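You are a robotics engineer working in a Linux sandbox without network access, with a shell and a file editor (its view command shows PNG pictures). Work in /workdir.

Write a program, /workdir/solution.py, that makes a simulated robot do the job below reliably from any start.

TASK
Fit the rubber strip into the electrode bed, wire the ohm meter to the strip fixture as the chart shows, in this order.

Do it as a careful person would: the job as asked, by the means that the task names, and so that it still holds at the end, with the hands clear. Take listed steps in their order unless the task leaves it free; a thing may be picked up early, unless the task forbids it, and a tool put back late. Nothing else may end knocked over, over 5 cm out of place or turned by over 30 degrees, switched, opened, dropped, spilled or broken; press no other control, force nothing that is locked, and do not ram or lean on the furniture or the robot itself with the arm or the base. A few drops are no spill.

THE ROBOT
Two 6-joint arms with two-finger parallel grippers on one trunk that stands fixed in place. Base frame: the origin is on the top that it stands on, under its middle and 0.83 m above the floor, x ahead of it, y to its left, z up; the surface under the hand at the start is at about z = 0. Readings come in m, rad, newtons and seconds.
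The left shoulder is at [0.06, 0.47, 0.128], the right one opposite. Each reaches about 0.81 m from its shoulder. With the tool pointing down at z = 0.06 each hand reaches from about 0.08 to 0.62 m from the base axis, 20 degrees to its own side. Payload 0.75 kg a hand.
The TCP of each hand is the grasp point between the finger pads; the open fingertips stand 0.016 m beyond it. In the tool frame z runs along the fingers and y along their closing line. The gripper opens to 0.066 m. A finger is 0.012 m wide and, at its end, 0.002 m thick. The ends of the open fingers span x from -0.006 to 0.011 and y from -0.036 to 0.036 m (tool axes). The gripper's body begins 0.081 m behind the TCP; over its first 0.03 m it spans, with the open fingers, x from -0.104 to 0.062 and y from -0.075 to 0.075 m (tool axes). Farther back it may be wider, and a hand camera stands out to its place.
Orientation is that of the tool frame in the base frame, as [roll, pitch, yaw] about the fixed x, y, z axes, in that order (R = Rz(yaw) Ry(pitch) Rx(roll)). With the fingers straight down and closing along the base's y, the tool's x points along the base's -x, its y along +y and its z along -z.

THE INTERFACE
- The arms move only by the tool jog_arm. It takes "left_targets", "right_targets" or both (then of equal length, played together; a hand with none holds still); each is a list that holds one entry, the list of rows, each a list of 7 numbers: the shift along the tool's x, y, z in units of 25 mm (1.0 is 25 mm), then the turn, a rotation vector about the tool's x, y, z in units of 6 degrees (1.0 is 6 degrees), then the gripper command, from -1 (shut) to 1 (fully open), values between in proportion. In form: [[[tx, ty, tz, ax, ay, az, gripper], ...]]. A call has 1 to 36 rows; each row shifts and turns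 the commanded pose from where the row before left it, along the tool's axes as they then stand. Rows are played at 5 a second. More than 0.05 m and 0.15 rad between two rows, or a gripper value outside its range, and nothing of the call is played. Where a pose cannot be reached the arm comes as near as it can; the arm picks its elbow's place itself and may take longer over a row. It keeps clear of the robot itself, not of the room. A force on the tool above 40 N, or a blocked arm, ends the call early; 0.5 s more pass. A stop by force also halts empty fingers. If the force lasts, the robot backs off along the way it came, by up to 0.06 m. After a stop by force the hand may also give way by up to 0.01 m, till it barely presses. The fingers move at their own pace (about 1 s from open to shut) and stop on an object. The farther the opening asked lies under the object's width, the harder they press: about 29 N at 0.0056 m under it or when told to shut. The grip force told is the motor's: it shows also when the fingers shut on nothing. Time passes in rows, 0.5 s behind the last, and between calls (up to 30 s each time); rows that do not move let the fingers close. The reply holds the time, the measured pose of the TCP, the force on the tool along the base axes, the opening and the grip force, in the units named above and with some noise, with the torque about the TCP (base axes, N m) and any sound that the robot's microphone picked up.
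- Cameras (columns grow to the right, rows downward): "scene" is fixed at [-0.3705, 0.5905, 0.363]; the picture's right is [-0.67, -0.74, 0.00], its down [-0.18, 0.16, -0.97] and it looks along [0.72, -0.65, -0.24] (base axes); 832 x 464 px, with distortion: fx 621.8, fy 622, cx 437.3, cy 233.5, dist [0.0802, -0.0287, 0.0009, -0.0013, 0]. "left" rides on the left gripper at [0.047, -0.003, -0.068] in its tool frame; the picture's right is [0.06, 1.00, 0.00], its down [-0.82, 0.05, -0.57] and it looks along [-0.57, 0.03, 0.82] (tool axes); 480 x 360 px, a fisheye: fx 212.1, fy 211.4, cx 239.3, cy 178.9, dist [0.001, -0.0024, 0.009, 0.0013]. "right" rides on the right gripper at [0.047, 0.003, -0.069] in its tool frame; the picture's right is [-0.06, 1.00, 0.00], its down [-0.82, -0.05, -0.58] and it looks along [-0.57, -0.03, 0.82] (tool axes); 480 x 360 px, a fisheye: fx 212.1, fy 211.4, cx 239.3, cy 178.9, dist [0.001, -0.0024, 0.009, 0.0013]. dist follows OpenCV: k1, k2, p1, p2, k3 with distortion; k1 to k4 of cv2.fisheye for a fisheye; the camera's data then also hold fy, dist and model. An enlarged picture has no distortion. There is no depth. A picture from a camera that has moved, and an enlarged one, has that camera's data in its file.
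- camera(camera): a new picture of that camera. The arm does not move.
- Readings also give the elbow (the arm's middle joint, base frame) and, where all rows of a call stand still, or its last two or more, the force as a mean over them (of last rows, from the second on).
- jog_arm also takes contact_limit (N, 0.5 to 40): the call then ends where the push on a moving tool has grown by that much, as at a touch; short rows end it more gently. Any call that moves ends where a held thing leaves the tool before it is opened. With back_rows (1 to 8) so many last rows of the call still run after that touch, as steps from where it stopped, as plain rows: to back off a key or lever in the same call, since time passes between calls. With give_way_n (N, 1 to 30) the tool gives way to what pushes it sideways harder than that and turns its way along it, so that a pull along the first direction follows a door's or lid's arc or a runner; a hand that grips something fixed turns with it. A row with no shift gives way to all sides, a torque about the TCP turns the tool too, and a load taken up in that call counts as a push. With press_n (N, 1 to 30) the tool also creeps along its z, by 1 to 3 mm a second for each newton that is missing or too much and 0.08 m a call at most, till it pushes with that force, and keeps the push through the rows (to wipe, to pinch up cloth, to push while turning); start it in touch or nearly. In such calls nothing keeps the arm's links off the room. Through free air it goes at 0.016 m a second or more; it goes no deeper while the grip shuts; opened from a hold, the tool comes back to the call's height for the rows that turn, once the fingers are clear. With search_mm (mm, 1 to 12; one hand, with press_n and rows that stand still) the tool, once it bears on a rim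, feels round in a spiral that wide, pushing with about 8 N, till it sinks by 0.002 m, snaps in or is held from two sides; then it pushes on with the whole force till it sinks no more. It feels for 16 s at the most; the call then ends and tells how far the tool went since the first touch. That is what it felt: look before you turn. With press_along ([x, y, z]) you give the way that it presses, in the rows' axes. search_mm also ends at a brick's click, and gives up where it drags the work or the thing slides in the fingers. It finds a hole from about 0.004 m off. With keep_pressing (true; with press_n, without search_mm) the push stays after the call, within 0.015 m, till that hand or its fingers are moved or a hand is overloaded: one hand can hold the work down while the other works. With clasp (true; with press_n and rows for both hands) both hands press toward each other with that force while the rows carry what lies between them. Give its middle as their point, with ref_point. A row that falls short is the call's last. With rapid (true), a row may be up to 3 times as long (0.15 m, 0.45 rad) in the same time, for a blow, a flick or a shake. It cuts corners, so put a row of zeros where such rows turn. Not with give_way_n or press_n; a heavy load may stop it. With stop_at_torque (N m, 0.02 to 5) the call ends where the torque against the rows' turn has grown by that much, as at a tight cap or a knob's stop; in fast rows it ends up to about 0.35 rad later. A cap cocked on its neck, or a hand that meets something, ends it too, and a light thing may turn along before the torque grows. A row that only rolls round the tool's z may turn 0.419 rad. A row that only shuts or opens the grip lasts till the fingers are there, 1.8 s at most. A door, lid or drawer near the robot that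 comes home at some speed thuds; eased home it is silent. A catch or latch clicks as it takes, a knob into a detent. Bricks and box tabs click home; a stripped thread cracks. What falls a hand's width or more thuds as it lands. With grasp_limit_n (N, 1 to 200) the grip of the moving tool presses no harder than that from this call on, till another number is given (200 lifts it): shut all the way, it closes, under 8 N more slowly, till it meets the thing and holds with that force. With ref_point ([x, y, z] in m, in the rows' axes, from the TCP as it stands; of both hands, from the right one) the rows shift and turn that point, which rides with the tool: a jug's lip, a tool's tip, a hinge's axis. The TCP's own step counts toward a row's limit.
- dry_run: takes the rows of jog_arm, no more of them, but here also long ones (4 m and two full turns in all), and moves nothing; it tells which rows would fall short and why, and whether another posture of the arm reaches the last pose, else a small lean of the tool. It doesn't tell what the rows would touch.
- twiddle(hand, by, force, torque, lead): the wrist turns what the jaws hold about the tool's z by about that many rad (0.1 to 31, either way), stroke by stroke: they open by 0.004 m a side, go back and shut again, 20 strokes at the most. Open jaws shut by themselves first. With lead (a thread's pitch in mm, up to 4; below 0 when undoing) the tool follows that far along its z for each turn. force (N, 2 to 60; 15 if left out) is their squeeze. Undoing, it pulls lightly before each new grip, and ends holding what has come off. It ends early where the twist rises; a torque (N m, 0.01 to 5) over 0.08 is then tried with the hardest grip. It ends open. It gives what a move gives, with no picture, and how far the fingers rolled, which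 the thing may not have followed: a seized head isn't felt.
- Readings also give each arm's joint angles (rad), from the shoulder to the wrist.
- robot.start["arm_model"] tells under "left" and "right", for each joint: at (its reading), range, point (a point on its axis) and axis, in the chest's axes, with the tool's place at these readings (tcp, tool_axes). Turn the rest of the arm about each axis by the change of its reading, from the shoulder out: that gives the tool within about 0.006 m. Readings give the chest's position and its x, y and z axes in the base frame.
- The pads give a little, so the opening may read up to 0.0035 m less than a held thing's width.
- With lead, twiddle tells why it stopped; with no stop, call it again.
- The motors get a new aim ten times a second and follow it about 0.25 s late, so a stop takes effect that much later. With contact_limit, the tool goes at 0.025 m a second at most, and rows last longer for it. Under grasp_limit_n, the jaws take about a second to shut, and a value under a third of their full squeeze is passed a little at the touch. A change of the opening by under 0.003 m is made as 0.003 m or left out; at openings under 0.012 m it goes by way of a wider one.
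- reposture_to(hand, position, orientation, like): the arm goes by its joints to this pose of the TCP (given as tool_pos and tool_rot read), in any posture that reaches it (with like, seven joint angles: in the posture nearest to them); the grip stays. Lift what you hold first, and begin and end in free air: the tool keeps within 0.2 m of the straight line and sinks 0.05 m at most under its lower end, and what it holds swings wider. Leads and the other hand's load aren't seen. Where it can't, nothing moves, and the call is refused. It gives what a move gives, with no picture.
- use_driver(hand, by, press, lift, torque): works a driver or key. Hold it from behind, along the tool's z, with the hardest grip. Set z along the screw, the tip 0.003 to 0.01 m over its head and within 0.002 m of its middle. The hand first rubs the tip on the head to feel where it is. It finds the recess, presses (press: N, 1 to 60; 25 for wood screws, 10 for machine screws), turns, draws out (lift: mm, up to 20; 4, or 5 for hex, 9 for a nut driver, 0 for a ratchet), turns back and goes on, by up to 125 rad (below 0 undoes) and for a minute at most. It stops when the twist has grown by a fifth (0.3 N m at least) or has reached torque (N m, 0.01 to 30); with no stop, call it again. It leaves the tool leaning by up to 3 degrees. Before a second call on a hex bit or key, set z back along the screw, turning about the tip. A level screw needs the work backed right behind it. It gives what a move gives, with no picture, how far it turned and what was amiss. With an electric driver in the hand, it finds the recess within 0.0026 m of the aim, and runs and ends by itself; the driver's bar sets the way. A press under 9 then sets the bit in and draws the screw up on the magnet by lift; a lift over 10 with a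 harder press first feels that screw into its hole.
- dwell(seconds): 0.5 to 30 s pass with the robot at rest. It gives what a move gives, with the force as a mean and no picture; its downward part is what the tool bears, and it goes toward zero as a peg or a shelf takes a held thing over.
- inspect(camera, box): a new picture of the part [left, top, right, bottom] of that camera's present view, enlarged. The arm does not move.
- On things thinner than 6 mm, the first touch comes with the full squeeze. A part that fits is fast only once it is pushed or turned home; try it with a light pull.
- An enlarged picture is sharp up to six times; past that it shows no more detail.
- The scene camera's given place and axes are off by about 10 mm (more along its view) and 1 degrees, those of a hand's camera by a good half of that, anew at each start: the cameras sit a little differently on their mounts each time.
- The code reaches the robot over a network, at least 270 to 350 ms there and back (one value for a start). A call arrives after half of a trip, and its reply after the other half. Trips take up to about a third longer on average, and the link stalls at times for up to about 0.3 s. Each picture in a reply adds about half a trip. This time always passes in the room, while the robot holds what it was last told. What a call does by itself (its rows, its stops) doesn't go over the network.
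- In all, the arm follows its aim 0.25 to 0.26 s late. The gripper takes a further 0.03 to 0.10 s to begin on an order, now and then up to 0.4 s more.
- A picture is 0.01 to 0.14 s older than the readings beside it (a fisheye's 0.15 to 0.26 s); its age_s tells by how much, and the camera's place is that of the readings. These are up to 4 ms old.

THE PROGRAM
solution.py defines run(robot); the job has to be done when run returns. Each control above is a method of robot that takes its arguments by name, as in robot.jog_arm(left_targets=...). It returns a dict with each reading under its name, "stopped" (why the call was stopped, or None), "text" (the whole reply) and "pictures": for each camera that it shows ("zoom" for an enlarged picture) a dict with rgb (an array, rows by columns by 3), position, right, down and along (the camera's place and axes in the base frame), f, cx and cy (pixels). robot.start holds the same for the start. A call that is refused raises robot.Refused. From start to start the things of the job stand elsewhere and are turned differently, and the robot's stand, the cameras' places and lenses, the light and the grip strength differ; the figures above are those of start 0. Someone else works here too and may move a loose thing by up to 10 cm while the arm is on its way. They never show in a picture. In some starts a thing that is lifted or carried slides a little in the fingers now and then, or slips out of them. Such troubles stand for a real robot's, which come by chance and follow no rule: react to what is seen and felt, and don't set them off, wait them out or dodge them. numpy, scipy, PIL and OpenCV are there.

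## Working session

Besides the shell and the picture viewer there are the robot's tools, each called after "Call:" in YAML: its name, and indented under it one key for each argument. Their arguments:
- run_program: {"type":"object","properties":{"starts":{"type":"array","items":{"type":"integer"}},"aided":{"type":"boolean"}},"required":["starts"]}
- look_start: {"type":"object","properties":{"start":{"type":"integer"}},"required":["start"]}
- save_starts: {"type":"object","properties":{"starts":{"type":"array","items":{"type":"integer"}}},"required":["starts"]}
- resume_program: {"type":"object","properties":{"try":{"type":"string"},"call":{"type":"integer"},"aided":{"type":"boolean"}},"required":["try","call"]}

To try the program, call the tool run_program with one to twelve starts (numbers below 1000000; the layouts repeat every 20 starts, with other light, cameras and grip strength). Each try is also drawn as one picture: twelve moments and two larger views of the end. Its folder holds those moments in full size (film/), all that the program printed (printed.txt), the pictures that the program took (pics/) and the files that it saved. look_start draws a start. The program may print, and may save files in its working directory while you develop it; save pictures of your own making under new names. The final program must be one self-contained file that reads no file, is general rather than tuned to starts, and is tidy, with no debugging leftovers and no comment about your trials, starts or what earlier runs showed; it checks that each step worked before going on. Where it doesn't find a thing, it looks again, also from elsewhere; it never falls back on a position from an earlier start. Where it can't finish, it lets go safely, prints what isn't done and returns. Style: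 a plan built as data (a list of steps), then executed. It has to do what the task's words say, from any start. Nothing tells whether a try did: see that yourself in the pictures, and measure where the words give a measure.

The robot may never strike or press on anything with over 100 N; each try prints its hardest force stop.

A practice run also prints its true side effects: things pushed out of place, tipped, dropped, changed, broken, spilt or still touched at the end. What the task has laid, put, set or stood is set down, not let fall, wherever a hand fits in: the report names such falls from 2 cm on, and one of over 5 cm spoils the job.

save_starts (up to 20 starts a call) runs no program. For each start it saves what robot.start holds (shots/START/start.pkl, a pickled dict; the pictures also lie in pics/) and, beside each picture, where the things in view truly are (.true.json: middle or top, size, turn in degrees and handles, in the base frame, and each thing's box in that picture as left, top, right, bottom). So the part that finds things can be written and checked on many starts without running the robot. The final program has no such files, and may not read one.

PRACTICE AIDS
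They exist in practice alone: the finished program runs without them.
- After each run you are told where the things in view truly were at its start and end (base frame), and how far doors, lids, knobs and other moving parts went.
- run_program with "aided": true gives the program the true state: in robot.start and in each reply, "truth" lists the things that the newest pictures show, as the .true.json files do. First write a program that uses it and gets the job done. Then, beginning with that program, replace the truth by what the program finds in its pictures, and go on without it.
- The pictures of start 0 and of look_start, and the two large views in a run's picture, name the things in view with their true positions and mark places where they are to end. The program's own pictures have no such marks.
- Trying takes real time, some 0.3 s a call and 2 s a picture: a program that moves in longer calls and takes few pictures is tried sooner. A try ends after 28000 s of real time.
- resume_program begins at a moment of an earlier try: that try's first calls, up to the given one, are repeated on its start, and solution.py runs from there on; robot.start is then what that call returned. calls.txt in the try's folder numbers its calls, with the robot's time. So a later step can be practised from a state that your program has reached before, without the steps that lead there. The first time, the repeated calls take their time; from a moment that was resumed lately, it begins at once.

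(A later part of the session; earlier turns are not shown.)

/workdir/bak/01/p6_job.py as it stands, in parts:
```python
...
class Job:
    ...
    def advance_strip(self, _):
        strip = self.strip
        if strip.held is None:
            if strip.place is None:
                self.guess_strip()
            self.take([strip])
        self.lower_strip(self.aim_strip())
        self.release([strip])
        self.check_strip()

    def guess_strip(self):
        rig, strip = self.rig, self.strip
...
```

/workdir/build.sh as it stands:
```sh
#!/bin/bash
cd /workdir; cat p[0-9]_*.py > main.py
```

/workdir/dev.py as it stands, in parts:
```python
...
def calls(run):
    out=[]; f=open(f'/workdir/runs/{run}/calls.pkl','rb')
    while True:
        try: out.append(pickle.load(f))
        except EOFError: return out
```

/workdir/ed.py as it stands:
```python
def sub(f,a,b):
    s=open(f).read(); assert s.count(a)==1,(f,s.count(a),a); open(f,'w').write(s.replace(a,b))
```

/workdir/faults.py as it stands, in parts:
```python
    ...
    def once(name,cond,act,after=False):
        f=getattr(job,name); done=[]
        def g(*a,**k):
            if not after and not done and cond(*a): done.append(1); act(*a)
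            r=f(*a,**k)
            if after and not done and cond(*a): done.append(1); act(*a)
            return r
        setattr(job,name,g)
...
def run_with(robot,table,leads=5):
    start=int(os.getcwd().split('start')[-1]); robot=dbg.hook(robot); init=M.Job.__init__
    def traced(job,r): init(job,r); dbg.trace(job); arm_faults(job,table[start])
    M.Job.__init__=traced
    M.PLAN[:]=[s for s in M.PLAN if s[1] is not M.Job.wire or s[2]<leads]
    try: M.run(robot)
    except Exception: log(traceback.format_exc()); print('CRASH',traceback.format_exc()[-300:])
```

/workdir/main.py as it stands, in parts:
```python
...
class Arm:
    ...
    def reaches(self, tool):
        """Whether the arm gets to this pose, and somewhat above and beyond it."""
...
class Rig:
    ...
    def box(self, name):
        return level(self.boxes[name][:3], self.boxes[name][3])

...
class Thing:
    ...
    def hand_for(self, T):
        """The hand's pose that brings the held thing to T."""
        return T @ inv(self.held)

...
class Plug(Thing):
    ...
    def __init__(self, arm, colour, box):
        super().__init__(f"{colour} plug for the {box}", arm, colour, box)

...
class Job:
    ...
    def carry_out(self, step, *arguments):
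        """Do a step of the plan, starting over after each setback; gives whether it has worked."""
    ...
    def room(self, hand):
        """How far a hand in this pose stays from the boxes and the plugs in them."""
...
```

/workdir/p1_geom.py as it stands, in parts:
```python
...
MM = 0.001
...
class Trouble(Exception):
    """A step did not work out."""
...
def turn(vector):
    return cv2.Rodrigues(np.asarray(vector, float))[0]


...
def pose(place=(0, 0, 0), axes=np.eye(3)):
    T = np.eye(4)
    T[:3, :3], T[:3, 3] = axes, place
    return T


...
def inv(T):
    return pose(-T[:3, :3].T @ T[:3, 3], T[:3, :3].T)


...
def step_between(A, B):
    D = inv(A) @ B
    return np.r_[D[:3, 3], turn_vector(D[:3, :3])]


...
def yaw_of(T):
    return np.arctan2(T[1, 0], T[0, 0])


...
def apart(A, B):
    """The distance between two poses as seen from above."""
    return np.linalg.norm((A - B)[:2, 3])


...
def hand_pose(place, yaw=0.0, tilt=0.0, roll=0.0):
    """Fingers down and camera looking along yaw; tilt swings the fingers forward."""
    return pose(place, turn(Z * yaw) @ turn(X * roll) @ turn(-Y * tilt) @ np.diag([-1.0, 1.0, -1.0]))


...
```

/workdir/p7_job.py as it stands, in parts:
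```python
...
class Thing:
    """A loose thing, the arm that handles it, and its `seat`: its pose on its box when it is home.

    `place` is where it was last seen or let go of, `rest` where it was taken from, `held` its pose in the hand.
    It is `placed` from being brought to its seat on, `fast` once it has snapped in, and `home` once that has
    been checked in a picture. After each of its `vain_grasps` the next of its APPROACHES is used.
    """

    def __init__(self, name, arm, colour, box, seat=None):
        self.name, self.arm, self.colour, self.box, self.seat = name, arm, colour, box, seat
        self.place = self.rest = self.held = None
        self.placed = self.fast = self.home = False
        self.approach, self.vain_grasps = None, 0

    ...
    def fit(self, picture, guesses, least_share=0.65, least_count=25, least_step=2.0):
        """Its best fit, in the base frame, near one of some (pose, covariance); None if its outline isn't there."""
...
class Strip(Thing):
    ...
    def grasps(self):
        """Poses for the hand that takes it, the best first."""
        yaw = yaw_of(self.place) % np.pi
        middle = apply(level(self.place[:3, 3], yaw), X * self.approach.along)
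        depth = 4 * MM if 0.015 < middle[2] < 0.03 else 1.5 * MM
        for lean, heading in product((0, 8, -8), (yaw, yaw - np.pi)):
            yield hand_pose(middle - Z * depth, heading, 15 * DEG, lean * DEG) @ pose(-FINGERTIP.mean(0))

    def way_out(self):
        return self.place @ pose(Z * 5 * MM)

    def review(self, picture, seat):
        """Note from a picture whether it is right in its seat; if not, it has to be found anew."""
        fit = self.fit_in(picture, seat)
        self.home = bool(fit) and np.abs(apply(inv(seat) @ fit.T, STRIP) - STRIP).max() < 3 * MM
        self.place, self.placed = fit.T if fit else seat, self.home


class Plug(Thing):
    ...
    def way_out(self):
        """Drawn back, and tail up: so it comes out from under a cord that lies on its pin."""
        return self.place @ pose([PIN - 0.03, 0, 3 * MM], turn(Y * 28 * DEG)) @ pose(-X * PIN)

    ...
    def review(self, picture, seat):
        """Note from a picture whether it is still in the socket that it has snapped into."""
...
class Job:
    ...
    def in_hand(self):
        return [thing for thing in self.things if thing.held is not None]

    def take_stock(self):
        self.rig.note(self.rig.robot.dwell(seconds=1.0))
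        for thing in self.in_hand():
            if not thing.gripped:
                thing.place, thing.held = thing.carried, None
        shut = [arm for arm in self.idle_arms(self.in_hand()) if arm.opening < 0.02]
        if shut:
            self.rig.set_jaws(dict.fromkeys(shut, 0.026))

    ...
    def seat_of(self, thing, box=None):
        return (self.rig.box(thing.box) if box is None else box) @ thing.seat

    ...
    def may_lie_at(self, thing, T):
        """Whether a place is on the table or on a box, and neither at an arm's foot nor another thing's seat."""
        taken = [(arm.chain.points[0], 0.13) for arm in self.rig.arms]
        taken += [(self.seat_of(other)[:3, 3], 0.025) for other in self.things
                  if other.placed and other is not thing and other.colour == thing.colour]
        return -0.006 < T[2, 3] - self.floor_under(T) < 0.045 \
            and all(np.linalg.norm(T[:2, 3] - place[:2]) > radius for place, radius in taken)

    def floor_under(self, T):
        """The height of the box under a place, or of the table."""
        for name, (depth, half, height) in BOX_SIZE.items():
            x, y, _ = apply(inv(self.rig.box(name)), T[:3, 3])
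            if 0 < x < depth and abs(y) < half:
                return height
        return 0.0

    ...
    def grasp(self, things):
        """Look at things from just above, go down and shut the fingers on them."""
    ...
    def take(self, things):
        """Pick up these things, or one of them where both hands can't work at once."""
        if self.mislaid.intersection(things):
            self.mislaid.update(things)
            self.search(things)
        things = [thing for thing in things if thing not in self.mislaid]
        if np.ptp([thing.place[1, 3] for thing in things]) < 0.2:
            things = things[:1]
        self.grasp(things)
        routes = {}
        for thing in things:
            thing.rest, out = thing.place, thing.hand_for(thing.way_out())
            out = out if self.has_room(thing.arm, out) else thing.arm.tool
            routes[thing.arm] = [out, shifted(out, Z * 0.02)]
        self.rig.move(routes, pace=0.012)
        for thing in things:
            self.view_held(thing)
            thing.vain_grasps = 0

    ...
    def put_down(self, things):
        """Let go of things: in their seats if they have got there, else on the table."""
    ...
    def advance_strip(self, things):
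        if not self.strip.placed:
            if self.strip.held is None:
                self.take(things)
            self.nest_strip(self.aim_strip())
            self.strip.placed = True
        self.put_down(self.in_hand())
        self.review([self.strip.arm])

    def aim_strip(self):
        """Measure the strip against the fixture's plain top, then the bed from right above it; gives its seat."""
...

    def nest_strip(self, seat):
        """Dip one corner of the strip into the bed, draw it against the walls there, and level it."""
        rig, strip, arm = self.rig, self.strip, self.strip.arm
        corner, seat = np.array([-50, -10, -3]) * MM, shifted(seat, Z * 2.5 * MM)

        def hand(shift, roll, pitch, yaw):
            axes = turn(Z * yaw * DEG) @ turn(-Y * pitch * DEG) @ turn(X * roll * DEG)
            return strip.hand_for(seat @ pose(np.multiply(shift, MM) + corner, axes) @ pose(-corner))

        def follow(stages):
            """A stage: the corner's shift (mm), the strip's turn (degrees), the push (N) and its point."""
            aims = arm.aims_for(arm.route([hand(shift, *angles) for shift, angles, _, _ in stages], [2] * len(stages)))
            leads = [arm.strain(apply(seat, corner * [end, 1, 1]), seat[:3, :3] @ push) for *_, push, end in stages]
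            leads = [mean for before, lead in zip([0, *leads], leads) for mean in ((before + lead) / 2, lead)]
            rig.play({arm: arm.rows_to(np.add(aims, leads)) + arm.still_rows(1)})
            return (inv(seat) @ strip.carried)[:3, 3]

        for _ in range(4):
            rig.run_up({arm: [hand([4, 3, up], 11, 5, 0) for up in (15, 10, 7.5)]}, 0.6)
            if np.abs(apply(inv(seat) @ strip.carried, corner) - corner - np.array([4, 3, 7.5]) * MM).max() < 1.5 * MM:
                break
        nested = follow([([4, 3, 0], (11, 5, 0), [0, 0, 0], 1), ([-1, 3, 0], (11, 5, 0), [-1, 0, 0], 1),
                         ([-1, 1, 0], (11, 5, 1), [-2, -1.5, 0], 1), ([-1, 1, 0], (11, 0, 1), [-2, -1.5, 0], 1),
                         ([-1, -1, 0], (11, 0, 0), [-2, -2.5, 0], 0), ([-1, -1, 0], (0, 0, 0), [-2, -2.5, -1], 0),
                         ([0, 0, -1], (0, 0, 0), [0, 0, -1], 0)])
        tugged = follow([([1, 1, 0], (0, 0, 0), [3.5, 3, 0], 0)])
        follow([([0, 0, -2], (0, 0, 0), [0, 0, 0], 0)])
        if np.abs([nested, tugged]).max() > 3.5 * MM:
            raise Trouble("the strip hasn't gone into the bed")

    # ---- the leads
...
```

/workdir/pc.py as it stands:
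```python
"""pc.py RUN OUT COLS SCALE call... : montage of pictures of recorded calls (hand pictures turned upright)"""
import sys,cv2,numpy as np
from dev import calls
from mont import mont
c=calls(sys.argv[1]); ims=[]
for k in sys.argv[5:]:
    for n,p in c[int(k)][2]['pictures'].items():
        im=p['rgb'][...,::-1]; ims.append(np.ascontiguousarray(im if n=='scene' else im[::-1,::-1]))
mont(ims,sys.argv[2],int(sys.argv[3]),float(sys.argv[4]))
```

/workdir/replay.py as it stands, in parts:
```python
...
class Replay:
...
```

```bash
cd /workdir; cat > t_s711.py <<'E'
import sys; sys.path.insert(0,'/workdir')
import numpy as np, main as M
from replay import Replay, End
np.set_printoptions(precision=1,suppress=True,linewidth=200)
robot=Replay('036_start711',266); job=M.Job(robot)
me=job.measure
def measure(thing,arm,place):
    f=me(thing,arm,place)
    if robot.n>50: print(robot.n,arm.side,'guess',place[:3,3]*1000,round(M.yaw_of(place)/M.DEG),'->',f and (f.T[:3,3]*1000,round(M.yaw_of(f.T)/M.DEG),round(f.share,2),f.count))
    return f
job.measure=measure
so=job.settle_on
def settle(t,fits):
    so(t,fits); print('SETTLE',t.place[:3,3]*1000)
job.settle_on=settle
try:
    for name,*step in M.PLAN: job.carry_out(*step)
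except End: pass
E
timeout 550 python3 t_s711.py | grep -v None | cut -c1-150
```

```text
SETTLE [ 320.8 -270.9   16.6]
Setback: not right home: strip
55 right guess [595.2 185.2  35. ] 84 -> (array([598.2, 129.2,  34. ]), 93, np.float64(0.89), 121)
56 right guess [596.7  89.2  35. ] 84 -> (array([597.8,  85.8,  34.1]), 90, np.float64(0.9), 116)
58 right guess [320.7 -66.8  83. ] 90 -> (array([326.1, -59.3,  73.5]), 91, np.float64(0.8), 122)
59 right guess [338.7  20.2  83. ] 0 -> (array([328. , -53.6,  69. ]), 89, np.float64(0.81), 95)
60 right guess [322.2 -86.3  83. ] 84 -> (array([326.1, -59.3,  73.5]), 91, np.float64(0.81), 123)
63 right guess [621.5  33.7  35. ] 90 -> (array([622.8,  35. ,  35.6]), 98, np.float64(0.94), 139)
64 right guess [621.5 156.7  35. ] 90 -> (array([624.3, 120.7,  34.8]), 92, np.float64(0.93), 133)
68 right guess [317.  -62.3  83. ] 90 -> (array([322.6, -60.8,  77.2]), 90, np.float64(0.79), 124)
70 right guess [315.5 -81.8  83. ] 90 -> (array([322.6, -60.9,  77.1]), 90, np.float64(0.8), 126)
SETTLE [622.8  35.   35.6]
Setback: there is no room to take the strip
97 right guess [330.  -41.6  67. ] 78 -> (array([322.2, -60.9,  77.6]), 89, np.float64(0.75), 118)
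110 right guess [333.  -60.6  67. ] 90 -> (array([323.1, -63.4,  74.7]), 92, np.float64(0.78), 118)
111 right guess [330.  -80.1  67. ] 102 -> (array([323.1, -63.4,  74.7]), 92, np.float64(0.79), 120)
112 right guess [334.5 -41.1  67. ] 72 -> (array([339.2, -54.9,  64.4]), 89, np.float64(0.77), 118)
SETTLE [323.1 -63.4  74.7]
115 right guess [323.1 -63.4  74.7] 92 -> (array([325.9, -62.2,  80.2]), 89, np.float64(0.8), 111)
Setback: the strip isn't in the fingers
128 right guess [595.2 190.4  34.8] 84 -> (array([600.7, 147.6,  33. ]), 86, np.float64(0.88), 112)
129 right guess [598.2  82.4  34.8] 84 -> (array([598.4,  79.9,  34.1]), 93, np.float64(0.94), 120)
131 right guess [320.7 -67.6  82.8] 90 -> (array([326.6, -59.2,  73.5]), 91, np.float64(0.8), 122)
132 right guess [338.7  19.4  82.8] 0 -> (array([328.5, -53.5,  68.8]), 89, np.float64(0.85), 102)
133 right guess [322.2 -87.1  82.8] 96 -> (array([326.5, -59.3,  73.6]), 91, np.float64(0.8), 122)
SETTLE [598.4  79.9  34.1]
Setback: there is no room to take the strip
176 right guess [333.  -59.3  67. ] 90 -> (array([338.5, -55.1,  64.7]), 88, np.float64(0.75), 116)
177 right guess [328.5 -78.8  67. ] 102 -> (array([342.6, -52.6,  62.1]), 87, np.float64(0.79), 121)
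178 right guess [331.5 -39.8  67. ] 72 -> (array([344.5, -52. ,  60.7]), 88, np.float64(0.8), 123)
SETTLE [344.5 -52.   60.7]
181 right guess [344.5 -52.   60.7] 88 -> (array([327.3, -61.5,  72.2]), 90, np.float64(0.76), 100)
183 right guess [327.3 -61.5  72.2] 90 -> (array([326.1, -62.4,  80.5]), 89, np.float64(0.78), 106)
Setback: the strip isn't in the fingers
192 right guess [595.3 190.1  34.8] 84 -> (array([602.6, 140.2,  31.5]), 88, np.float64(0.9), 117)
193 right guess [596.8  80.6  34.8] 84 -> (array([600.3, 127.2,  33.1]), 90, np.float64(0.87), 116)
195 right guess [320.8 -66.4  82.8] 90 -> (array([326.5, -59. ,  73.5]), 91, np.float64(0.79), 119)
196 right guess [338.8  20.6  82.8] 0 -> (array([328.3, -53.4,  69. ]), 89, np.float64(0.81), 99)
197 right guess [322.3 -85.9  82.8] 84 -> (array([326.5, -58.9,  73.2]), 91, np.float64(0.79), 119)
200 right guess [621.5  34.2  34.8] 90 -> (array([625. ,  36.4,  34.4]), 90, np.float64(0.92), 133)
201 right guess [621.5 158.7  34.8] 90 -> (array([622.9, 117.1,  35.5]), 95, np.float64(0.92), 134)
205 right guess [317.  -63.3  82.8] 90 -> (array([322.8, -61. ,  77.1]), 90, np.float64(0.77), 121)
207 right guess [317.  -84.3  82.8] 90 -> (array([322.8, -61. ,  77. ]), 90, np.float64(0.82), 128)
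SETTLE [622.9 117.1  35.5]
Setback: there is no room to take the strip
238 right guess [330.  -41.7  67. ] 78 -> (array([322.6, -60.7,  77.4]), 89, np.float64(0.76), 119)
244 right guess [329.  -51.7  67. ] 90 -> (array([328.5, -56.9,  74.4]), 90, np.float64(0.77), 119)
254 right guess [333.  -59.2  67. ] 90 -> (array([323.4, -63.3,  74.7]), 92, np.float64(0.78), 120)
255 right guess [330.  -78.7  67. ] 102 -> (array([339.7, -54.5,  64.1]), 87, np.float64(0.79), 121)
256 right guess [334.5 -39.7  67. ] 72 -> (array([338.1, -55.7,  65.2]), 89, np.float64(0.79), 122)
SETTLE [338.1 -55.7  65.2]
259 right guess [338.1 -55.7  65.2] 89 -> (array([327.4, -58.5,  73.8]), 90, np.float64(0.9), 121)
```

```bash
cd /workdir; for r in 703 707 713; do echo == $r; n=$(grep -n "PRINT Setback" runs/036_start$r/log.txt | head -1 | cut -d: -f1); awk -v n=$n 'NR>=n-32 && NR<=n+26' runs/036_start$r/log.txt | grep -v -E "home\?|  fit |boxes" | cut -c1-125 | sed 's/^\[\([0-9]*\) [0-9]*s\]/\1/; s/ plug for the//g'; done
```

```text
== 703
174   run_up left [-1.29 -0.6  -0.71] F [-2.   3.2  1.2] right [-0.83  1.4   0.73] F [-3.5 -9.1  0.1]
175   run_up left [-0.49  0.12  0.97] F [-2.6  2.   1.4] right [-0.94 -1.03 -3.23] F [-2.1 -5.9  0.3]
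176   run_up left [0.59 0.4  0.27] F [-2.9  2.   1.6] right [0.47 0.98 1.37] F [-2.3 -9.3 -1.3]
177   run_up right [-0.83 -0.91 -1.5 ] F [-1.7 -4.8  0. ]
178   run_up right [-0.43  1.61  3.22] F [-2.5 -9.2  0.3]
178 > push red meter  -1.2  -0.5   0.7  -0.1   0.0  -0.1 J3 2.45 roll 0
179   F  0.0 goal  3.0   2.5   0.2  -1.0   0.1   0.1  -0.0 [-3.2  2.   0.6]  
180   F  3.0 goal  4.5   3.9  -0.0   0.2  -0.0  -0.2   0.2 [-3.8  1.7 -2.2]  
181   JAB 33.0 F 14.0  19.7  -0.2  -0.6  -0.0   0.5   0.1 [-3.6 -0.9 -0.9] snap 
182   END red meter jab fast True F 14 depth 19.7 from 3.9
182 > push red fixture  -2.5   2.2   3.4   0.3  -0.2   0.1 J3 1.07 roll 0
183   F  0.0 goal  3.0   3.3  -0.4  -0.0   0.0   0.2  -0.3 [-1.5 -8.8 -0.4]  
184   F  3.0 goal  4.5   6.0  -0.0   0.1   0.2   0.1  -0.2 [-4.1 -0.6  1. ]  
185   JAB 33.0 F 14.0  19.6   0.7  -0.6   0.2   0.3  -0.1 [-5.5  1.   2.6] snap 
186   END red fixture jab fast True F 14 depth 19.6 from 6.0
186 > release red meter red fixture
189 > review left right
192 > advance_lead yellow meter yellow fixture
192 > grasp yellow meter yellow fixture
197   run_up left [1.76 0.81 0.41] F [-0.5  1.   6.4] right [ 0.72 -0.26  0.16] F [1.  1.3 3.2]
201 > aim_plugs yellow meter yellow fixture
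201 > rest_for yellow meter
201 > rest_for yellow fixture
203 > release yellow meter yellow fixture
206 PRINT Setback: the yellow meter can't be put in the way it is held
207 > advance_lead yellow meter yellow fixture
207 > search yellow meter yellow fixture
219 > grasp yellow meter yellow fixture
224   run_up left [-0.72  1.78 -0.29] F [ 0.2 -0.3  1.5] right [-0.51  0.35  1.21] F [0.1 0.8 2.5]
228 > aim_plugs yellow meter yellow fixture
233   run_up left [-2.12 -1.03 -1.16] F [-1.8  3.3  0.7] right [-1.06 -0.43 -1.22] F [-2.1 -5.9  0.3]
236   run_up left [-0.    0.1   0.32] F [-2.8  3.2 -0.2] right [0.44 0.25 0.46] F [-3.3 -7.5  0.1]
236 > push yellow meter  -2.5   0.1   0.4  -0.2  -0.0   0.1 J3 2.33 roll 0
237   F  0.0 goal  3.0   2.2  -0.1   0.7  -0.3   0.1   0.1 [-3.2  3.5  0.2]  
238   F  3.0 goal  4.5   4.7  -0.4   0.2   0.0   0.1  -0.5 [-5.5  2.  -2.4]  
239   JAB 33.0 F 14.0  19.5   0.1  -0.9   0.1   0.3   0.4 [-3.2 -0.7 -0.6] snap 
240   END yellow meter jab fast True F 14 depth 19.5 from 4.7
240 > push yellow fixture  -1.5   1.0   0.7   0.3   0.1   0.1 J3 1.26 roll 0
241   F  0.0 goal  3.0   2.4   0.1  -0.2   0.2   0.2  -0.2 [-2.9 -8.2 -0.3]  
242   F  3.0 goal  4.5   4.1   0.1  -0.0  -0.1   0.2   0.1 [-5.4 -6.6 -1.8]  
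243   JAB 33.0 F 14.0  18.5   0.5  -0.4  -0.1   0.5  -0.1 [-5.1 -0.8  1.8] snap 
244   END yellow fixture jab fast True F 14 depth 18.6 from 4.1
244 > release yellow meter yellow fixture
247 > review left right
== 707
161 > aim_plugs black meter black fixture
166   run_up left [ 0.84 -0.89  0.71] F [-2.7  7.4  0.5] right [-1.41 -1.7  -1.4 ] F [-2.4 -2.9  0.7]
169   run_up left [-0.39 -0.37 -0.44] F [-3.   7.   0.4] right [-0.61  2.32  0.09] F [-2.6 -2.8  0.5]
170   run_up right [-0.92  0.64  1.32] F [-4.1 -4.2  0.8]
171   run_up right [0.31 0.49 0.31] F [-3.3 -3.8  0.1]
171 > push black meter  -2.6  -0.7  -0.3   0.1  -0.1   0.3 J3 1.27 roll 0
172   F  0.0 goal  3.0   0.5  -1.6  -0.0   0.0   0.1   0.2 [-2.9  6.   0.4]  
173   F  3.0 goal  3.7   0.3  -1.5  -2.1   0.1   0.3  -0.3 [-4.5 -1.5  2.9]  
174   F  6.0 goal  3.5   0.3  -1.4  -2.1   0.1   0.3  -0.4 [-4.7 -6.8  0.8]  
175   F  9.0 goal  3.5   0.8  -0.8  -1.9   0.0   0.2   0.1 [-7.4 -4.9  1.5]  
176 > push black fixture  -1.5   1.7   0.9   0.2  -0.1  -0.0 J3 2.12 roll 0
177   F  0.0 goal  3.0   2.1  -0.4  -0.4  -0.0   0.1  -0.2 [-6.  -6.   3.2]  
178   F  3.0 goal  4.5   2.4  -0.2  -0.4   0.0   0.1  -0.3 [-9.6 -5.   6.6]  
179   F  6.0 goal  4.5   6.4  -0.7   0.3  -0.1  -0.0   0.4 [-6.2 -2.6 -1.5]  
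180   JAB 33.0 F 14.0  19.3  -0.4  -0.3  -0.1   0.3  -0.4 [-8.  -0.9  8.5] snap 
181   END black fixture jab fast True F 14 depth 19.3 from 6.4
181 > release black fixture
184 > aim_plugs black meter
189   run_up left [-0.28 -2.26  1.81] F [-3.   7.5  0.3]
191   run_up left [ 0.04  0.29 -0.5 ] F [-3.   7.4  0.2]
191 > push black meter  -2.4   0.3  -0.4  -0.1  -0.1   0.1 J3 1.27 roll 0
192   F  0.0 goal  3.0   1.3  -1.0   0.1  -0.0  -0.0   0.0 [-4.2  8.1 -0.2]  
193   F  3.0 goal  4.4   4.6   0.1   0.0   0.1   0.3  -0.3 [-4.1  3.9 -0.6]  
194   JAB 33.0 F 14.0  13.2  -0.2   0.4  -0.3   0.3  -0.0 [-3.7 -2.7  1.4]  
195   END black meter jab fast False F 14 depth 13.2 from 4.6
195 > pull black meter  14.0  -0.0   0.0   0.0   0.0   0.0 J3 1.23 roll 0
196   F  0.0 goal 10.9  14.1   0.0   0.0   0.0  -0.0  -0.1 [ 4.9 -6.3 -6.3]  
197   F  3.0 goal 11.0  12.5  -0.0   0.0  -0.1  -0.4  -0.2 [ 6.9 -9.3  0.1]  
198   F  3.0 goal  9.3  11.0   0.1  -0.0  -0.0  -0.3  -0.2 [ 7.2 -8.7 -1.4]  
199   F  6.0 goal  7.9 -14.9 -11.3  -1.3   0.0   0.7  -1.7 [ 1.5 -3.2 -2. ]  
200 > rest_for black meter
202 > release black meter
205 PRINT Setback: the black meter doesn't go home
206 > advance_lead black meter black fixture
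206 > search black meter
227 > grasp black meter
232   run_up left [-0.38 -0.59  0.07] F [-0.2 -1.1  3. ]
235 > aim_plugs black meter
239   run_up left [-0.28  1.05 -1.02] F [-1.2  5.7  0.3]
241   run_up left [ 0.   -2.2   2.59] F [-2.6  6.4  0. ]
242   run_up left [-0.69  1.03 -1.59] F [-1.7  5.4  1.6]
243   run_up left [-0.31 -1.19  1.5 ] F [-0.4  2.1  1.2]
244   run_up left [0.62 0.59 0.82] F [-2.   4.3  1.6]
245   run_up left [ 0.22 -0.18 -0.71] F [-1.2  6.1  1. ]
245 > push black meter  -2.3  -0.0  -0.7   0.2   0.0   0.1 J3 1.42 roll 0
246   F  0.0 goal  3.0   1.8   0.3  -1.2  -0.0   0.2   0.2 [-2.2  5.6  0.6]  
247   F  3.0 goal  4.5   1.7  -0.4  -1.2  -0.3   0.2   0.3 [-7.9  6.2  2.3]  
248   F  6.0 goal  4.5   1.8  -0.5  -1.2  -0.4   0.2   0.4 [-9.5  4.3  2.5]  
249   F  9.0 goal  4.5   1.9  -0.6  -1.0  -0.1   0.0   0.1 [-12.2  -0.4   3.2]  
250 > aim_plugs black meter
254   run_up left [-2.58 -0.42 -0.91] F [-1.7  5.   1.3]
256   run_up left [1.77 0.08 0.25] F [-1.1  5.   0.8]
256 > push black meter  -0.8  -0.0   0.1   0.2   0.2  -0.2 J3 1.42 roll 0
257   F  0.0 goal  3.0   2.6   0.4  -0.4  -0.0   0.3  -0.1 [-2.1  4.9  0.8]  
258   F  3.0 goal  4.5   5.0  -0.2  -0.1  -0.3   0.1   0.2 [-3.8  4.8  0.4]  
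259   JAB 33.0 F 14.0  19.8  -0.6  -0.3   0.0   0.1   0.2 [-7.   8.4  2.1] snap 
260   END black meter jab fast True F 14 depth 19.8 from 5.0
260 > release black meter
263 > review left right
== 713
101   F  0.0 goal  3.0   1.5  -0.9  -0.1  -0.3   0.2   0.4 [-4.3  6.3  2.7]  
102   F  3.0 goal  4.5   1.8  -0.6   0.0  -0.2   0.1   0.3 [-8.4  4.   2.7]  
103   F  6.0 goal  4.5   6.8   0.5   0.7   0.3  -0.1  -0.5 [-5.1  2.3  0. ]  
104   JAB 33.0 F 14.0  19.2   0.3  -0.4  -0.0   0.2   0.5 [-4.5  0.  -1.2] snap 
105   END yellow meter jab fast True F 14 depth 19.3 from 6.8
105 > push yellow fixture  -2.0   1.0  -0.1   0.4   0.2   0.1 J3 1.76 roll 0
106   F  0.0 goal  3.0   2.8   0.5  -0.1   0.1   0.1   0.3 [-2.7 -5.1  0.3]  
107   F  3.0 goal  4.5   6.1   0.9   0.4   0.2  -0.1  -0.1 [-5. -6.  0.]  
108   JAB 33.0 F 14.0  15.4   1.3   0.3   0.2   0.4  -0.0 [-10.6  -5.5   2.3]  
109   END yellow fixture jab fast False F 14 depth 15.5 from 6.1
109 > pull yellow fixture  14.0   0.0   0.0   0.0   0.0   0.0 J3 1.73 roll 0
110   F  0.0 goal  9.0  13.8  -0.5   0.3  -0.2  -0.5   0.2 [ 7.  11.2 -8.3]  
111   F  3.0 goal  8.8  13.7  -0.9   0.2  -0.3  -0.3   0.3 [ 10.1   6.2 -12.8]  
112   F  6.0 goal  8.7   6.5  -1.2   0.2  -0.1   0.3  -0.6 [ 5.9  2.4 -1.2]  
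113   F  3.0 goal  1.5  -4.3   2.5   0.4   0.1   0.6   0.8 [ 2.   5.8 -2. ]  
114 > release yellow meter
117 > aim_plugs yellow fixture
122   run_up right [-0.1  -0.53  0.15] F [-2.1 -5.2  1.3]
124   run_up right [-0.42  0.88 -0.23] F [-2.2 -5.4 -0.5]
124 > push yellow fixture  -2.9   0.7  -0.3  -0.3   0.1  -0.3 J3 1.75 roll 0
125   F  0.0 goal  3.0   2.3   1.2  -0.2   0.1   0.1   0.3 [-2.2 -4.1  3. ]  
126   F  3.0 goal  4.5   2.3   1.4  -0.3   0.2   0.2   0.1 [-5.1 -1.1  2.7]  
127   F  6.0 goal  4.5   5.9   0.6   0.2   0.4  -0.1  -0.1 [-3.9  1.1 -0.6]  
128   JAB 33.0 F 14.0  13.3   0.7   0.7   0.2   0.6   0.4 [-6.1 -0.6 -1.5]  
129   END yellow fixture jab fast False F 14 depth 13.3 from 5.9
129 > pull yellow fixture  14.0   0.0   0.0   0.0   0.0   0.0 J3 1.73 roll 0
130   F  0.0 goal  9.0  14.0  -0.3  -0.1   0.0  -0.2   0.1 [ 7.4 12.6 -6.9]  
131   F  3.0 goal  9.0  13.9  -0.4  -0.1   0.0  -0.2   0.3 [10.  10.4 -7.6]  
132   F  6.0 goal  8.9  13.5  -0.7   0.2  -0.0  -0.2   0.2 [11.2  6.  -8.8]  
133   F  9.0 goal  8.5 -15.9  10.8  -1.8  -0.3   1.1   2.2 [ 1.   3.2 -2. ]  
134 > rest_for yellow fixture
136 > release yellow fixture
139 PRINT Setback: the yellow fixture doesn't go home
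140 > advance_lead yellow meter yellow fixture
140 > search yellow fixture
145 > grasp yellow fixture
149   run_up right [ 0.61 -0.16 -0.88] F [ 0.2 -0.5  2.6]
152 > aim_plugs yellow fixture
156   run_up right [-1.33  1.91 -2.49] F [-1.3 -4.6  1.9]
158   run_up right [0.03 0.81 0.9 ] F [-2.  -5.7  0.4]
159   run_up right [-0.14 -1.29 -0.35] F [-1.8 -5.5  0.9]
160   run_up right [ 0.55 -0.29 -0.53] F [-1.5 -3.6  0.4]
160 > push yellow fixture  -1.9  -0.3  -0.5  -0.1  -0.0   0.0 J3 1.82 roll 0
161   F  0.0 goal  3.0   2.6  -0.5   0.4   0.1  -0.1  -0.1 [-2.8 -5.7  0.8]  
162   F  3.0 goal  4.5   6.5   0.6   0.0   0.1   0.0   0.1 [-4.4 -5.8  2.6]  
163   JAB 33.0 F 14.0  19.9   1.0  -1.0   0.0   0.5  -0.6 [-3.3  0.9  0. ] snap 
164   END yellow fixture jab fast True F 14 depth 19.9 from 6.5
164 > release yellow fixture
167 > review left right
170 > advance_lead black meter black fixture
170 > grasp black meter black fixture
175   run_up left [ 1.3  -0.51  0.34] F [-0.7 -1.1  7.9] right [ 0.67 -1.7   0.38] F [-0.2 -1.5  2.1]
179 > aim_plugs black meter black fixture
184   run_up left [ 1.17 -0.43 -1.85] F [-2.4  5.3  0.5] right [-1.25 -1.33 -2.54] F [-1.9 -3.5  0. ]
187   run_up left [-0.09 -1.46  0.78] F [-1.7  5.7  0.6] right [-0.75 -1.08 -0.2 ] F [-2.8 -5.2  1.4]
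```

```bash
cd /workdir; grep -E "home\? black plug for the meter|boxes" runs/036_start707/log.txt | cut -c1-150; python3 - <<'E'
from dev import calls
c=calls('036_start707'); print(len(c)); print([k for k,x in enumerate(c) if x[0]=='inspect'][-4:])
E
ls runs/036_start707; ls runs/036_start707/film | head -20; cat faults.py
```

```text
[51 98s]   boxes fixture [ 348.96 -164.2 ] 0.4 meter [352.08  54.55] -0.2
[118 193s]   boxes fixture [ 349.59 -164.32] 0.5 meter [352.16  54.59] -0.2
[152 256s]   boxes fixture [ 350.61 -164.59] 0.3 meter [353.38  54.64] -0.4
[265 482s]   home? black plug for the meter fast True -> True   0.1   0.0   0.0   0.0   0.0   0.0 []
[266 482s]   boxes fixture [ 351.   -164.42] 0.3 meter [354.54  53.93] 0.2
[296 536s]   home? black plug for the meter fast True -> True  -0.0   0.0   0.0   0.0   0.0   0.0 []
[297 536s]   boxes fixture [ 352.05 -165.09] 0.9 meter [355.07  53.92] 0.2
[331 598s]   home? black plug for the meter fast True -> True  -0.1   0.0   0.0   0.0   0.0   0.0 []
[332 598s]   boxes fixture [ 352.21 -165.01] 0.8 meter [355.17  53.96] 0.2
335
[315, 316, 331, 332]
calls.pkl
calls.txt
film
film.png
fits
log.txt
pics
printed.txt
rev
solution.py
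00_0s.png
01_26s.png
02_50s.png
03_92s.png
04_117s.png
05_149s.png
06_189s.png
07_237s.png
08_297s.png
09_416s.png
10_517s.png
11_606s.png
"""practice only: inject drops and wrong beliefs"""
import sys, os; sys.path.insert(0,'/workdir')
import dbg, main as M, numpy as np, traceback
from dbg import log
def drop(job,thing):
    rig=job.rig; log('FAULT drop',thing.name,thing.carried[:3,3]*1000)
    rig.set_jaws({thing.arm:thing.WIDTH+.012}); rig.set_jaws({thing.arm:0.}); raise M.Trouble('the held thing left the tool')
def part_way(job,goals,share):
    g={}
    for arm,goal in goals.items():
        a,b=arm.posture(M.raised(arm.tool,.09)),arm.posture(M.raised(goal,.09))
        g[arm]=[M.raised(arm.tool,.09),M.raised(arm.tool_at(a+share*(b-a)),.09)]
    job.rig.move(g)
def arm_faults(job,faults):
    def once(name,cond,act,after=False):
        f=getattr(job,name); done=[]
        def g(*a,**k):
            if not after and not done and cond(*a): done.append(1); act(*a)
            r=f(*a,**k)
            if after and not done and cond(*a): done.append(1); act(*a)
            return r
        setattr(job,name,g)
    rank=lambda:len(job.due)-2
    for kind,*p in faults:
        s=job.strip
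        if kind=='S_lift': once('aim_strip',lambda:1,lambda:drop(job,s))
        if kind=='S_mid':
            def act(p=p): part_way(job,{s.arm:s.hand_for(job.seat_of(s)@M.pose([0,-.033,.023]))},p[0]); drop(job,s)
            once('aim_strip',lambda:1,act)
        if kind=='S_top': once('view_held',lambda t,*a:t is s and t.carried[2,3]>.07,lambda *a:drop(job,s),True)
        if kind=='S_bed':
            def act(seat,p=p): job.rig.move({s.arm:[s.hand_for(seat@M.level(np.array(p[:3])*M.MM,p[3]*M.DEG))]},pace=.01); drop(job,s)
            once('nest_strip',lambda *a:1,act)
        if kind=='S_slide':
            def act(seat,p=p): log('FAULT slide',p); s.held=s.held@M.level(np.array(p[:3])*M.MM,p[3]*M.DEG)
            once('nest_strip',lambda *a:1,act)
        if kind=='S_moved':
            def act(t,p=p): log('FAULT moved',p); s.place=M.shifted(s.place,np.array(p[:3])*M.MM)@M.level([0,0,0],p[3]*M.DEG)
            once('take',lambda t:1,act)
        if kind=='P_mid':
            def act(plugs,p=p):
                part_way(job,{q.arm:job.view_pose(q.arm,([-60,0,105],0,35,0)) for q in plugs},p[2]); drop(job,plugs[p[1]])
            once('aim_plugs',lambda plugs,p=p:rank()==p[0] and len(plugs)==2,act)
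        if kind=='P_front':
            once('enter',lambda d,p=p:rank()==p[0] and len(d)==2,lambda d,p=p:drop(job,list(d)[p[1]]))
        if kind=='P_slide':
            def act(d,p=p): q=list(d)[p[1]]; log('FAULT slide',q.name,p[2]); q.held=q.held@M.step_pose(np.array(p[2])*([M.MM]*3+[M.DEG]*3))
            once('enter',lambda d,p=p:rank()==p[0] and len(d)==2,act)
        if kind=='B':
            def act(*a,p=p): log('FAULT box',p); job.rig.boxes[p[2]]=job.rig.boxes[p[2]]+np.array(p[3])*[M.MM,M.MM,0,M.DEG]
            once(p[1],lambda *a,p=p:rank()==p[0],act)
def run_with(robot,table,leads=5):
    start=int(os.getcwd().split('start')[-1]); robot=dbg.hook(robot); init=M.Job.__init__
    def traced(job,r): init(job,r); dbg.trace(job); arm_faults(job,table[start])
    M.Job.__init__=traced
    M.PLAN[:]=[s for s in M.PLAN if s[1] is not M.Job.wire or s[2]<leads]
    try: M.run(robot)
    except Exception: log(traceback.format_exc()); print('CRASH',traceback.format_exc()[-300:])
```

```bash
cd /workdir; python3 pc.py 036_start707 v/a2.png 2 1.0 331 332; cat x_faults35.py; cat p3_shapes.py | head -40
```

```text
import sys; sys.path.insert(0,'/workdir')
from faults import run_with
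T={520:[('S_lift',),('P_mid',0,0,.1),('P_front',1,1)],
   521:[('S_mid',.4),('P_mid',0,1,.5),('P_front',1,0)],
   522:[('S_mid',.75),('P_front',0,0),('P_mid',1,1,.9)],
   523:[('S_top',),('P_front',0,1),('P_mid',1,0,.6)],
   524:[('S_bed',6,5,20,6),('P_slide',0,0,[3,0,2,0,6,0]),('B',1,'aim_plugs','fixture',[40,-50,0,8])],
   535:[('S_moved',60,-50,0,30),('P_mid',3,1,.5)],
   527:[('S_slide',3,2,0,3),('P_front',3,0),('P_mid',4,1,.3)],
   529:[('P_mid',2,0,.8),('P_front',4,1)]}
def run(robot): run_with(robot,T,5)
# ---------------------------------------------------------------- shapes
# A shape is a function from the camera's place, in the thing's frame, to the edge samples seen from there.

# A finger's outline for shut jaws (tool frame): far flank, far and near corner of its end, near flank.
FINGER = np.array([[-9.2, 2.0, -4.9], [-1.7, -0.1, 15.3], [8.5, 0.0, 15.5], [10.7, 8.6, 1.3]]) * MM

# A box's frame lies on the table under the middle of its front; x points into it.
BOX_SIZE = {"fixture": np.array([119.2, 93.9, 56.1]) * MM, "meter": np.array([119.0, 93.9, 92.5]) * MM}
SOCKET_PLACES = np.array([[0, 64 - 32 * k, 30] for k in range(5)]) * MM
SOCKET_RINGS = ((8.5 * MM, 1, 24), (4.25 * MM, -1, 12), (2.4 * MM, 1, 8))
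BED = np.array([35.7, 0, 71.4]) * MM  # the middle of the bed, level with the top of its brackets
UPRIGHT = np.array([-Y, -Z, X]).T  # the axes of a picture that is taken along x


def finger_outline(opening, side):
    return (FINGER + Y * opening / 2) * [1, side, 1]


def fingers_shape(opening):
    parts = []
    for side in (1, -1):
        flank, far, near, back = finger_outline(opening, side)
        parts += [line(far, flank, -side * Y, 1, 16), line(far, near, -side * Y, 1, 10, 0.15),
                  line(near, back, Z + side * Y / 2, 1, 16)]
    return lambda eye: np.vstack(parts)


def bracket_edges():
    parts = []
    for end in (1, -1):
        def at(x, y):
            return BED + np.array([x, end * y, 0]) * MM
        parts += [line(at(-15, 55), at(15, 55), Y, 0, 12), line(at(-11, 51), at(11, 51), -end * Y, -1, 8)]
        for f in (1, -1):
            parts += [line(at(15 * f, 30), at(15 * f, 55), X, 0, 10),
                      line(at(11 * f, 30), at(11 * f, 51), -f * X, -1, 8),
                      line(at(11 * f, 30), at(15 * f, 30), Y, 0, 3, 0.3)]
    return np.vstack(parts)
```

View /workdir/v/a2.png

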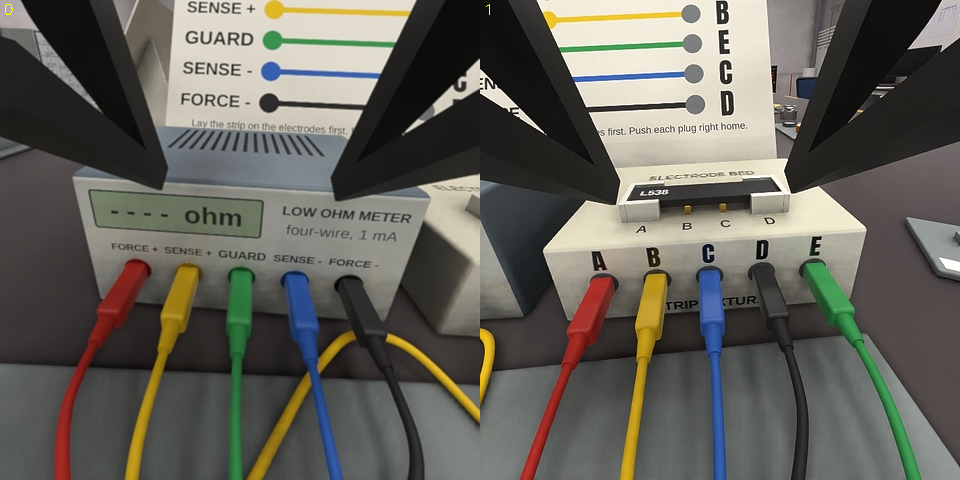

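```bash
cd /workdir; cat > t_703.py <<'E'
import sys; sys.path.insert(0,'/workdir')
import numpy as np, main as M
from replay import Replay, End
np.set_printoptions(precision=1,suppress=True,linewidth=200)
robot=Replay('036_start703',229); job=M.Job(robot)
F6=lambda v:' '.join('%5.1f'%x for x in np.r_[v[:3]*1000,v[3:]/M.DEG])
ap=job.aim_plugs
def aim(plugs):
    for p in plugs:
        h=M.inv(p.held); out=[]
        for roll in (0,10,20,-10,30):
            seat=M.pose(p.seat[:3,3],M.turn(-M.X*p.arm.sign*roll*M.DEG)); hand=p.hand_for(job.rig.box(p.box)@seat)
            out.append('%.0f%s'%(job.room(hand)*1000,'' if p.arm.reaches(hand) else 'X'))
        print(robot.n,p.name,'rest',p.rest[:3,3]*1000,round(M.yaw_of(p.rest)/M.DEG),'hand in plug',F6(M.step_between(M.hand_pose([0,0,0],0,20*M.DEG),h)),out)
    return ap(plugs)
job.aim_plugs=aim
try:
    for name,*step in M.PLAN: job.carry_out(*step)
except End: pass
E
timeout 550 python3 t_703.py; grep -n "def apart" -A4 p1_geom.py; grep -n "def hand_pose" -A8 p1_geom.py
```

```text
95 black plug for the meter rest [230.1 237.4  12.2] 87 hand in plug  13.1  -0.0 -18.3   0.5   0.5   0.1 ['11', '9', '9', '13', '9']
95 black plug for the fixture rest [ 202.9 -267.2   13.7] -93 hand in plug  13.3   0.0 -17.7  -0.2   0.3   0.1 ['13', '13', '13', '13', '13']
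127 blue plug for the meter rest [137.2 240.3  11.9] 78 hand in plug  13.8  -0.1 -19.1   0.3   0.9   0.1 ['10', '9', '9', '6', '9']
127 blue plug for the fixture rest [ 109.2 -261.6   13.7] -88 hand in plug  13.1   0.1 -18.0  -0.2   1.0   0.1 ['10', '6', '3', '12', '0']
166 red plug for the meter rest [171.3 228.8  11.6] 65 hand in plug  13.8  -0.2 -18.9  -0.2   0.9  -0.1 ['11', '14', '14', '9', '14']
166 red plug for the fixture rest [ 142.6 -260.7   13.5] -81 hand in plug  14.5   0.1 -18.7  -0.3   1.1  -0.0 ['15', '15', '15', '15X', '15']
201 yellow plug for the meter rest [264.1 235.4  11.7] 87 hand in plug  10.4   0.2 -17.0   1.2  25.4  -0.2 ['0', '0', '0', '0', '1']
201 yellow plug for the fixture rest [ 235.6 -269.2   13.1] -93 hand in plug  13.4  -0.0 -18.6  -0.7   1.1   0.1 ['10', '6', '4', '6', '0']
Setback: the yellow plug for the meter can't be put in the way it is held
228 yellow plug for the meter rest [269.7 233.2  14.2] 89 hand in plug  11.6  -0.0 -18.8   0.6   4.9  -0.0 ['7', '3', '3', '3', '0']
228 yellow plug for the fixture rest [ 235.6 -270.2   13.2] -94 hand in plug  14.1  -0.1 -20.0  -0.8   3.5   0.2 ['10', '7', '4', '7', '0']
75:def apart(A, B):
76-    """The distance between two poses as seen from above."""
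77-    return np.linalg.norm((A - B)[:2, 3])
78-
79-
88:def hand_pose(place, yaw=0.0, tilt=0.0, roll=0.0):
89-    """Fingers down and camera looking along yaw; tilt swings the fingers forward."""
90-    return pose(place, turn(Z * yaw) @ turn(X * roll) @ turn(-Y * tilt) @ np.diag([-1.0, 1.0, -1.0]))
91-
92-
93-def unit(v):
94-    return v / np.maximum(np.linalg.norm(v, axis=-1, keepdims=True), 1e-12)
95-
96-
```

```bash
cd /workdir; cat > e1.py <<'E'
from ed import sub
f='p7_job.py'
sub(f,'''    It is `placed` from being brought to its seat on, `fast` once it has snapped in, and `home` once that has
    been checked in a picture. After each of its `vain_grasps` the next of its APPROACHES is used.''',
'''    It is `placed` while it is at its seat, `fast` once it has been felt or heard to go in, and `home` once that
    has been checked in a picture. After each of its `vain_grasps` the next of its APPROACHES is used.''')
sub(f,'''        depth = 4 * MM if 0.015 < middle[2] < 0.03 else 1.5 * MM
''','''        depth = 4 * MM if 0.015 < middle[2] < 0.03 else 1.5 * MM + max(middle[2] - self.seat[2, 3], 0)
''')
sub(f,'''        """Note from a picture whether it is right in its seat; if not, it has to be found anew."""
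''','''        """Note from a picture whether it is right in its seat, askew on it, or gone."""
''')
sub(f,"self.place, self.placed = fit.T if fit else seat, self.home","self.place, self.placed = fit.T if fit else seat, bool(fit)")
sub(f,'''        for thing in self.in_hand():
            if not thing.gripped:
                thing.place, thing.held = thing.carried, None
''','''        for thing in self.in_hand():
            if not thing.gripped:
                thing.place, thing.held = thing.carried, None
                if thing is self.strip and apart(thing.place, self.seat_of(thing)) < 0.025:
                    thing.placed = thing.fast = True  # the next review tells whether it has fallen into the bed
''')
sub(f,'''        """Whether a place is on the table or on a box, and neither at an arm's foot nor another thing's seat."""
''','''        """Whether a place is on the near table or on a box, and neither at an arm's foot nor another thing's seat."""
''')
sub(f,'''        return -0.006 < T[2, 3] - self.floor_under(T) < 0.045 \\
''','''        return T[0, 3] < self.rig.boxes["fixture"][0] + 0.2 and -0.006 < T[2, 3] - self.floor_under(T) < 0.045 \\
''')
sub(f,'''        """Pick up these things, or one of them where both hands can't work at once."""
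''','''        """Find and pick up these things, or one of them where both hands can't work at once."""
''')
sub(f,'''        if np.ptp([thing.place[1, 3] for thing in things]) < 0.2:
            things = things[:1]
        self.grasp(things)
        routes = {}
        for thing in things:
            thing.rest, out = thing.place, thing.hand_for(thing.way_out())
''','''        self.pick_up(things if np.ptp([thing.place[1, 3] for thing in things]) > 0.2 else things[:1])

    def pick_up(self, things):
        self.grasp(things)
        routes = {}
        for thing in things:
            thing.rest, thing.placed = thing.rest if thing.placed else thing.place, False
            out = thing.hand_for(thing.way_out())
''')
sub(f,'''        if not self.strip.placed:
            if self.strip.held is None:
                self.take(things)
            self.nest_strip(self.aim_strip())
            self.strip.placed = True
        self.put_down(self.in_hand())
        self.review([self.strip.arm])
''','''        strip = self.strip
        if not strip.fast:
            if strip.held is None:
                (self.pick_up if strip.placed else self.take)(things)
            if not any(self.nest_strip(self.aim_strip(), leeway * MM) for leeway in (2.3, 3.5)):
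                raise Trouble("the strip hasn't gone into the bed")
            strip.placed = strip.fast = True
        self.put_down(self.in_hand())
        self.review([strip.arm])
''')
sub(f,'''    def nest_strip(self, seat):
        """Dip one corner of the strip into the bed, draw it against the walls there, and level it."""
''','''    def nest_strip(self, seat, leeway):
        """Dip one corner of the strip into the bed, draw it against the walls there, and level it.

        Gives whether the walls then hold it, and it lies less than the leeway too high.
        """
''')
sub(f,'''        nested = follow([([4, 3, 0], (11, 5, 0), [0, 0, 0], 1), ([-1, 3, 0], (11, 5, 0), [-1, 0, 0], 1),
                         ([-1, 1, 0], (11, 5, 1), [-2, -1.5, 0], 1), ([-1, 1, 0], (11, 0, 1), [-2, -1.5, 0], 1),
''','''        nested = follow([([4, 3, 0], (11, 5, 0), [0, 0, 0], 1), ([-1, 3, 0], (11, 5, 0), [-2, 0, 0], 1),
                         ([-1, 1, 0], (11, 5, 1), [-3, -1.5, 0], 1), ([-1, 1, 0], (11, 0, 1), [-3, -1.5, 0], 1),
''')
sub(f,'''        if np.abs([nested, tugged]).max() > 3.5 * MM:
            raise Trouble("the strip hasn't gone into the bed")
''','''        return np.abs([nested, tugged]).max() < 3.5 * MM and nested[2] < leeway
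''')
E
python3 e1.py && ./build.sh; python3 t_unused.py; grep -n "thing.fast = False" -B3 -A3 p7_job.py
```

```text
unused def run
undefined set()
long [] lines 1765
399-            if not things:
400-                return
401-        for thing in things:
402:            thing.fast = False
403-        raise Trouble("not right home: " + ", ".join(thing.name for thing in things))
404-
405-    def room(self, hand):
```

```bash
cd /workdir; python3 - <<'E'
from ed import sub
sub('p7_job.py',"        if not strip.fast:\n            if strip.held is None:","        if not (strip.placed and strip.fast):\n            if strip.held is None:")
E
./build.sh; mkdir -p bak/10; cp p[1-7]_*.py bak/10/; cat > x_faults37.py <<'E'
import sys; sys.path.insert(0,'/workdir')
from faults import run_with
T={540:[('S_bed',0,0,15,0),('P_mid',0,0,.5)],
   541:[('S_bed',5,3,15,4),('P_front',0,1)],
   542:[('S_slide',4,0,0,0),('P_front',0,0)],
   543:[('S_slide',-5,0,0,0),('P_mid',1,1,.9)],
   544:[('S_top',),('P_mid',0,1,.3)],
   545:[('S_mid',.5),('P_front',1,1)],
   546:[('S_bed',10,8,20,10),('P_mid',1,0,.8)],
   547:[('S_slide',0,4,0,3),('P_front',1,0)]}
def run(robot): run_with(robot,T,2)
E
cp x_faults37.py solution.py
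```

```text
(no output)
```

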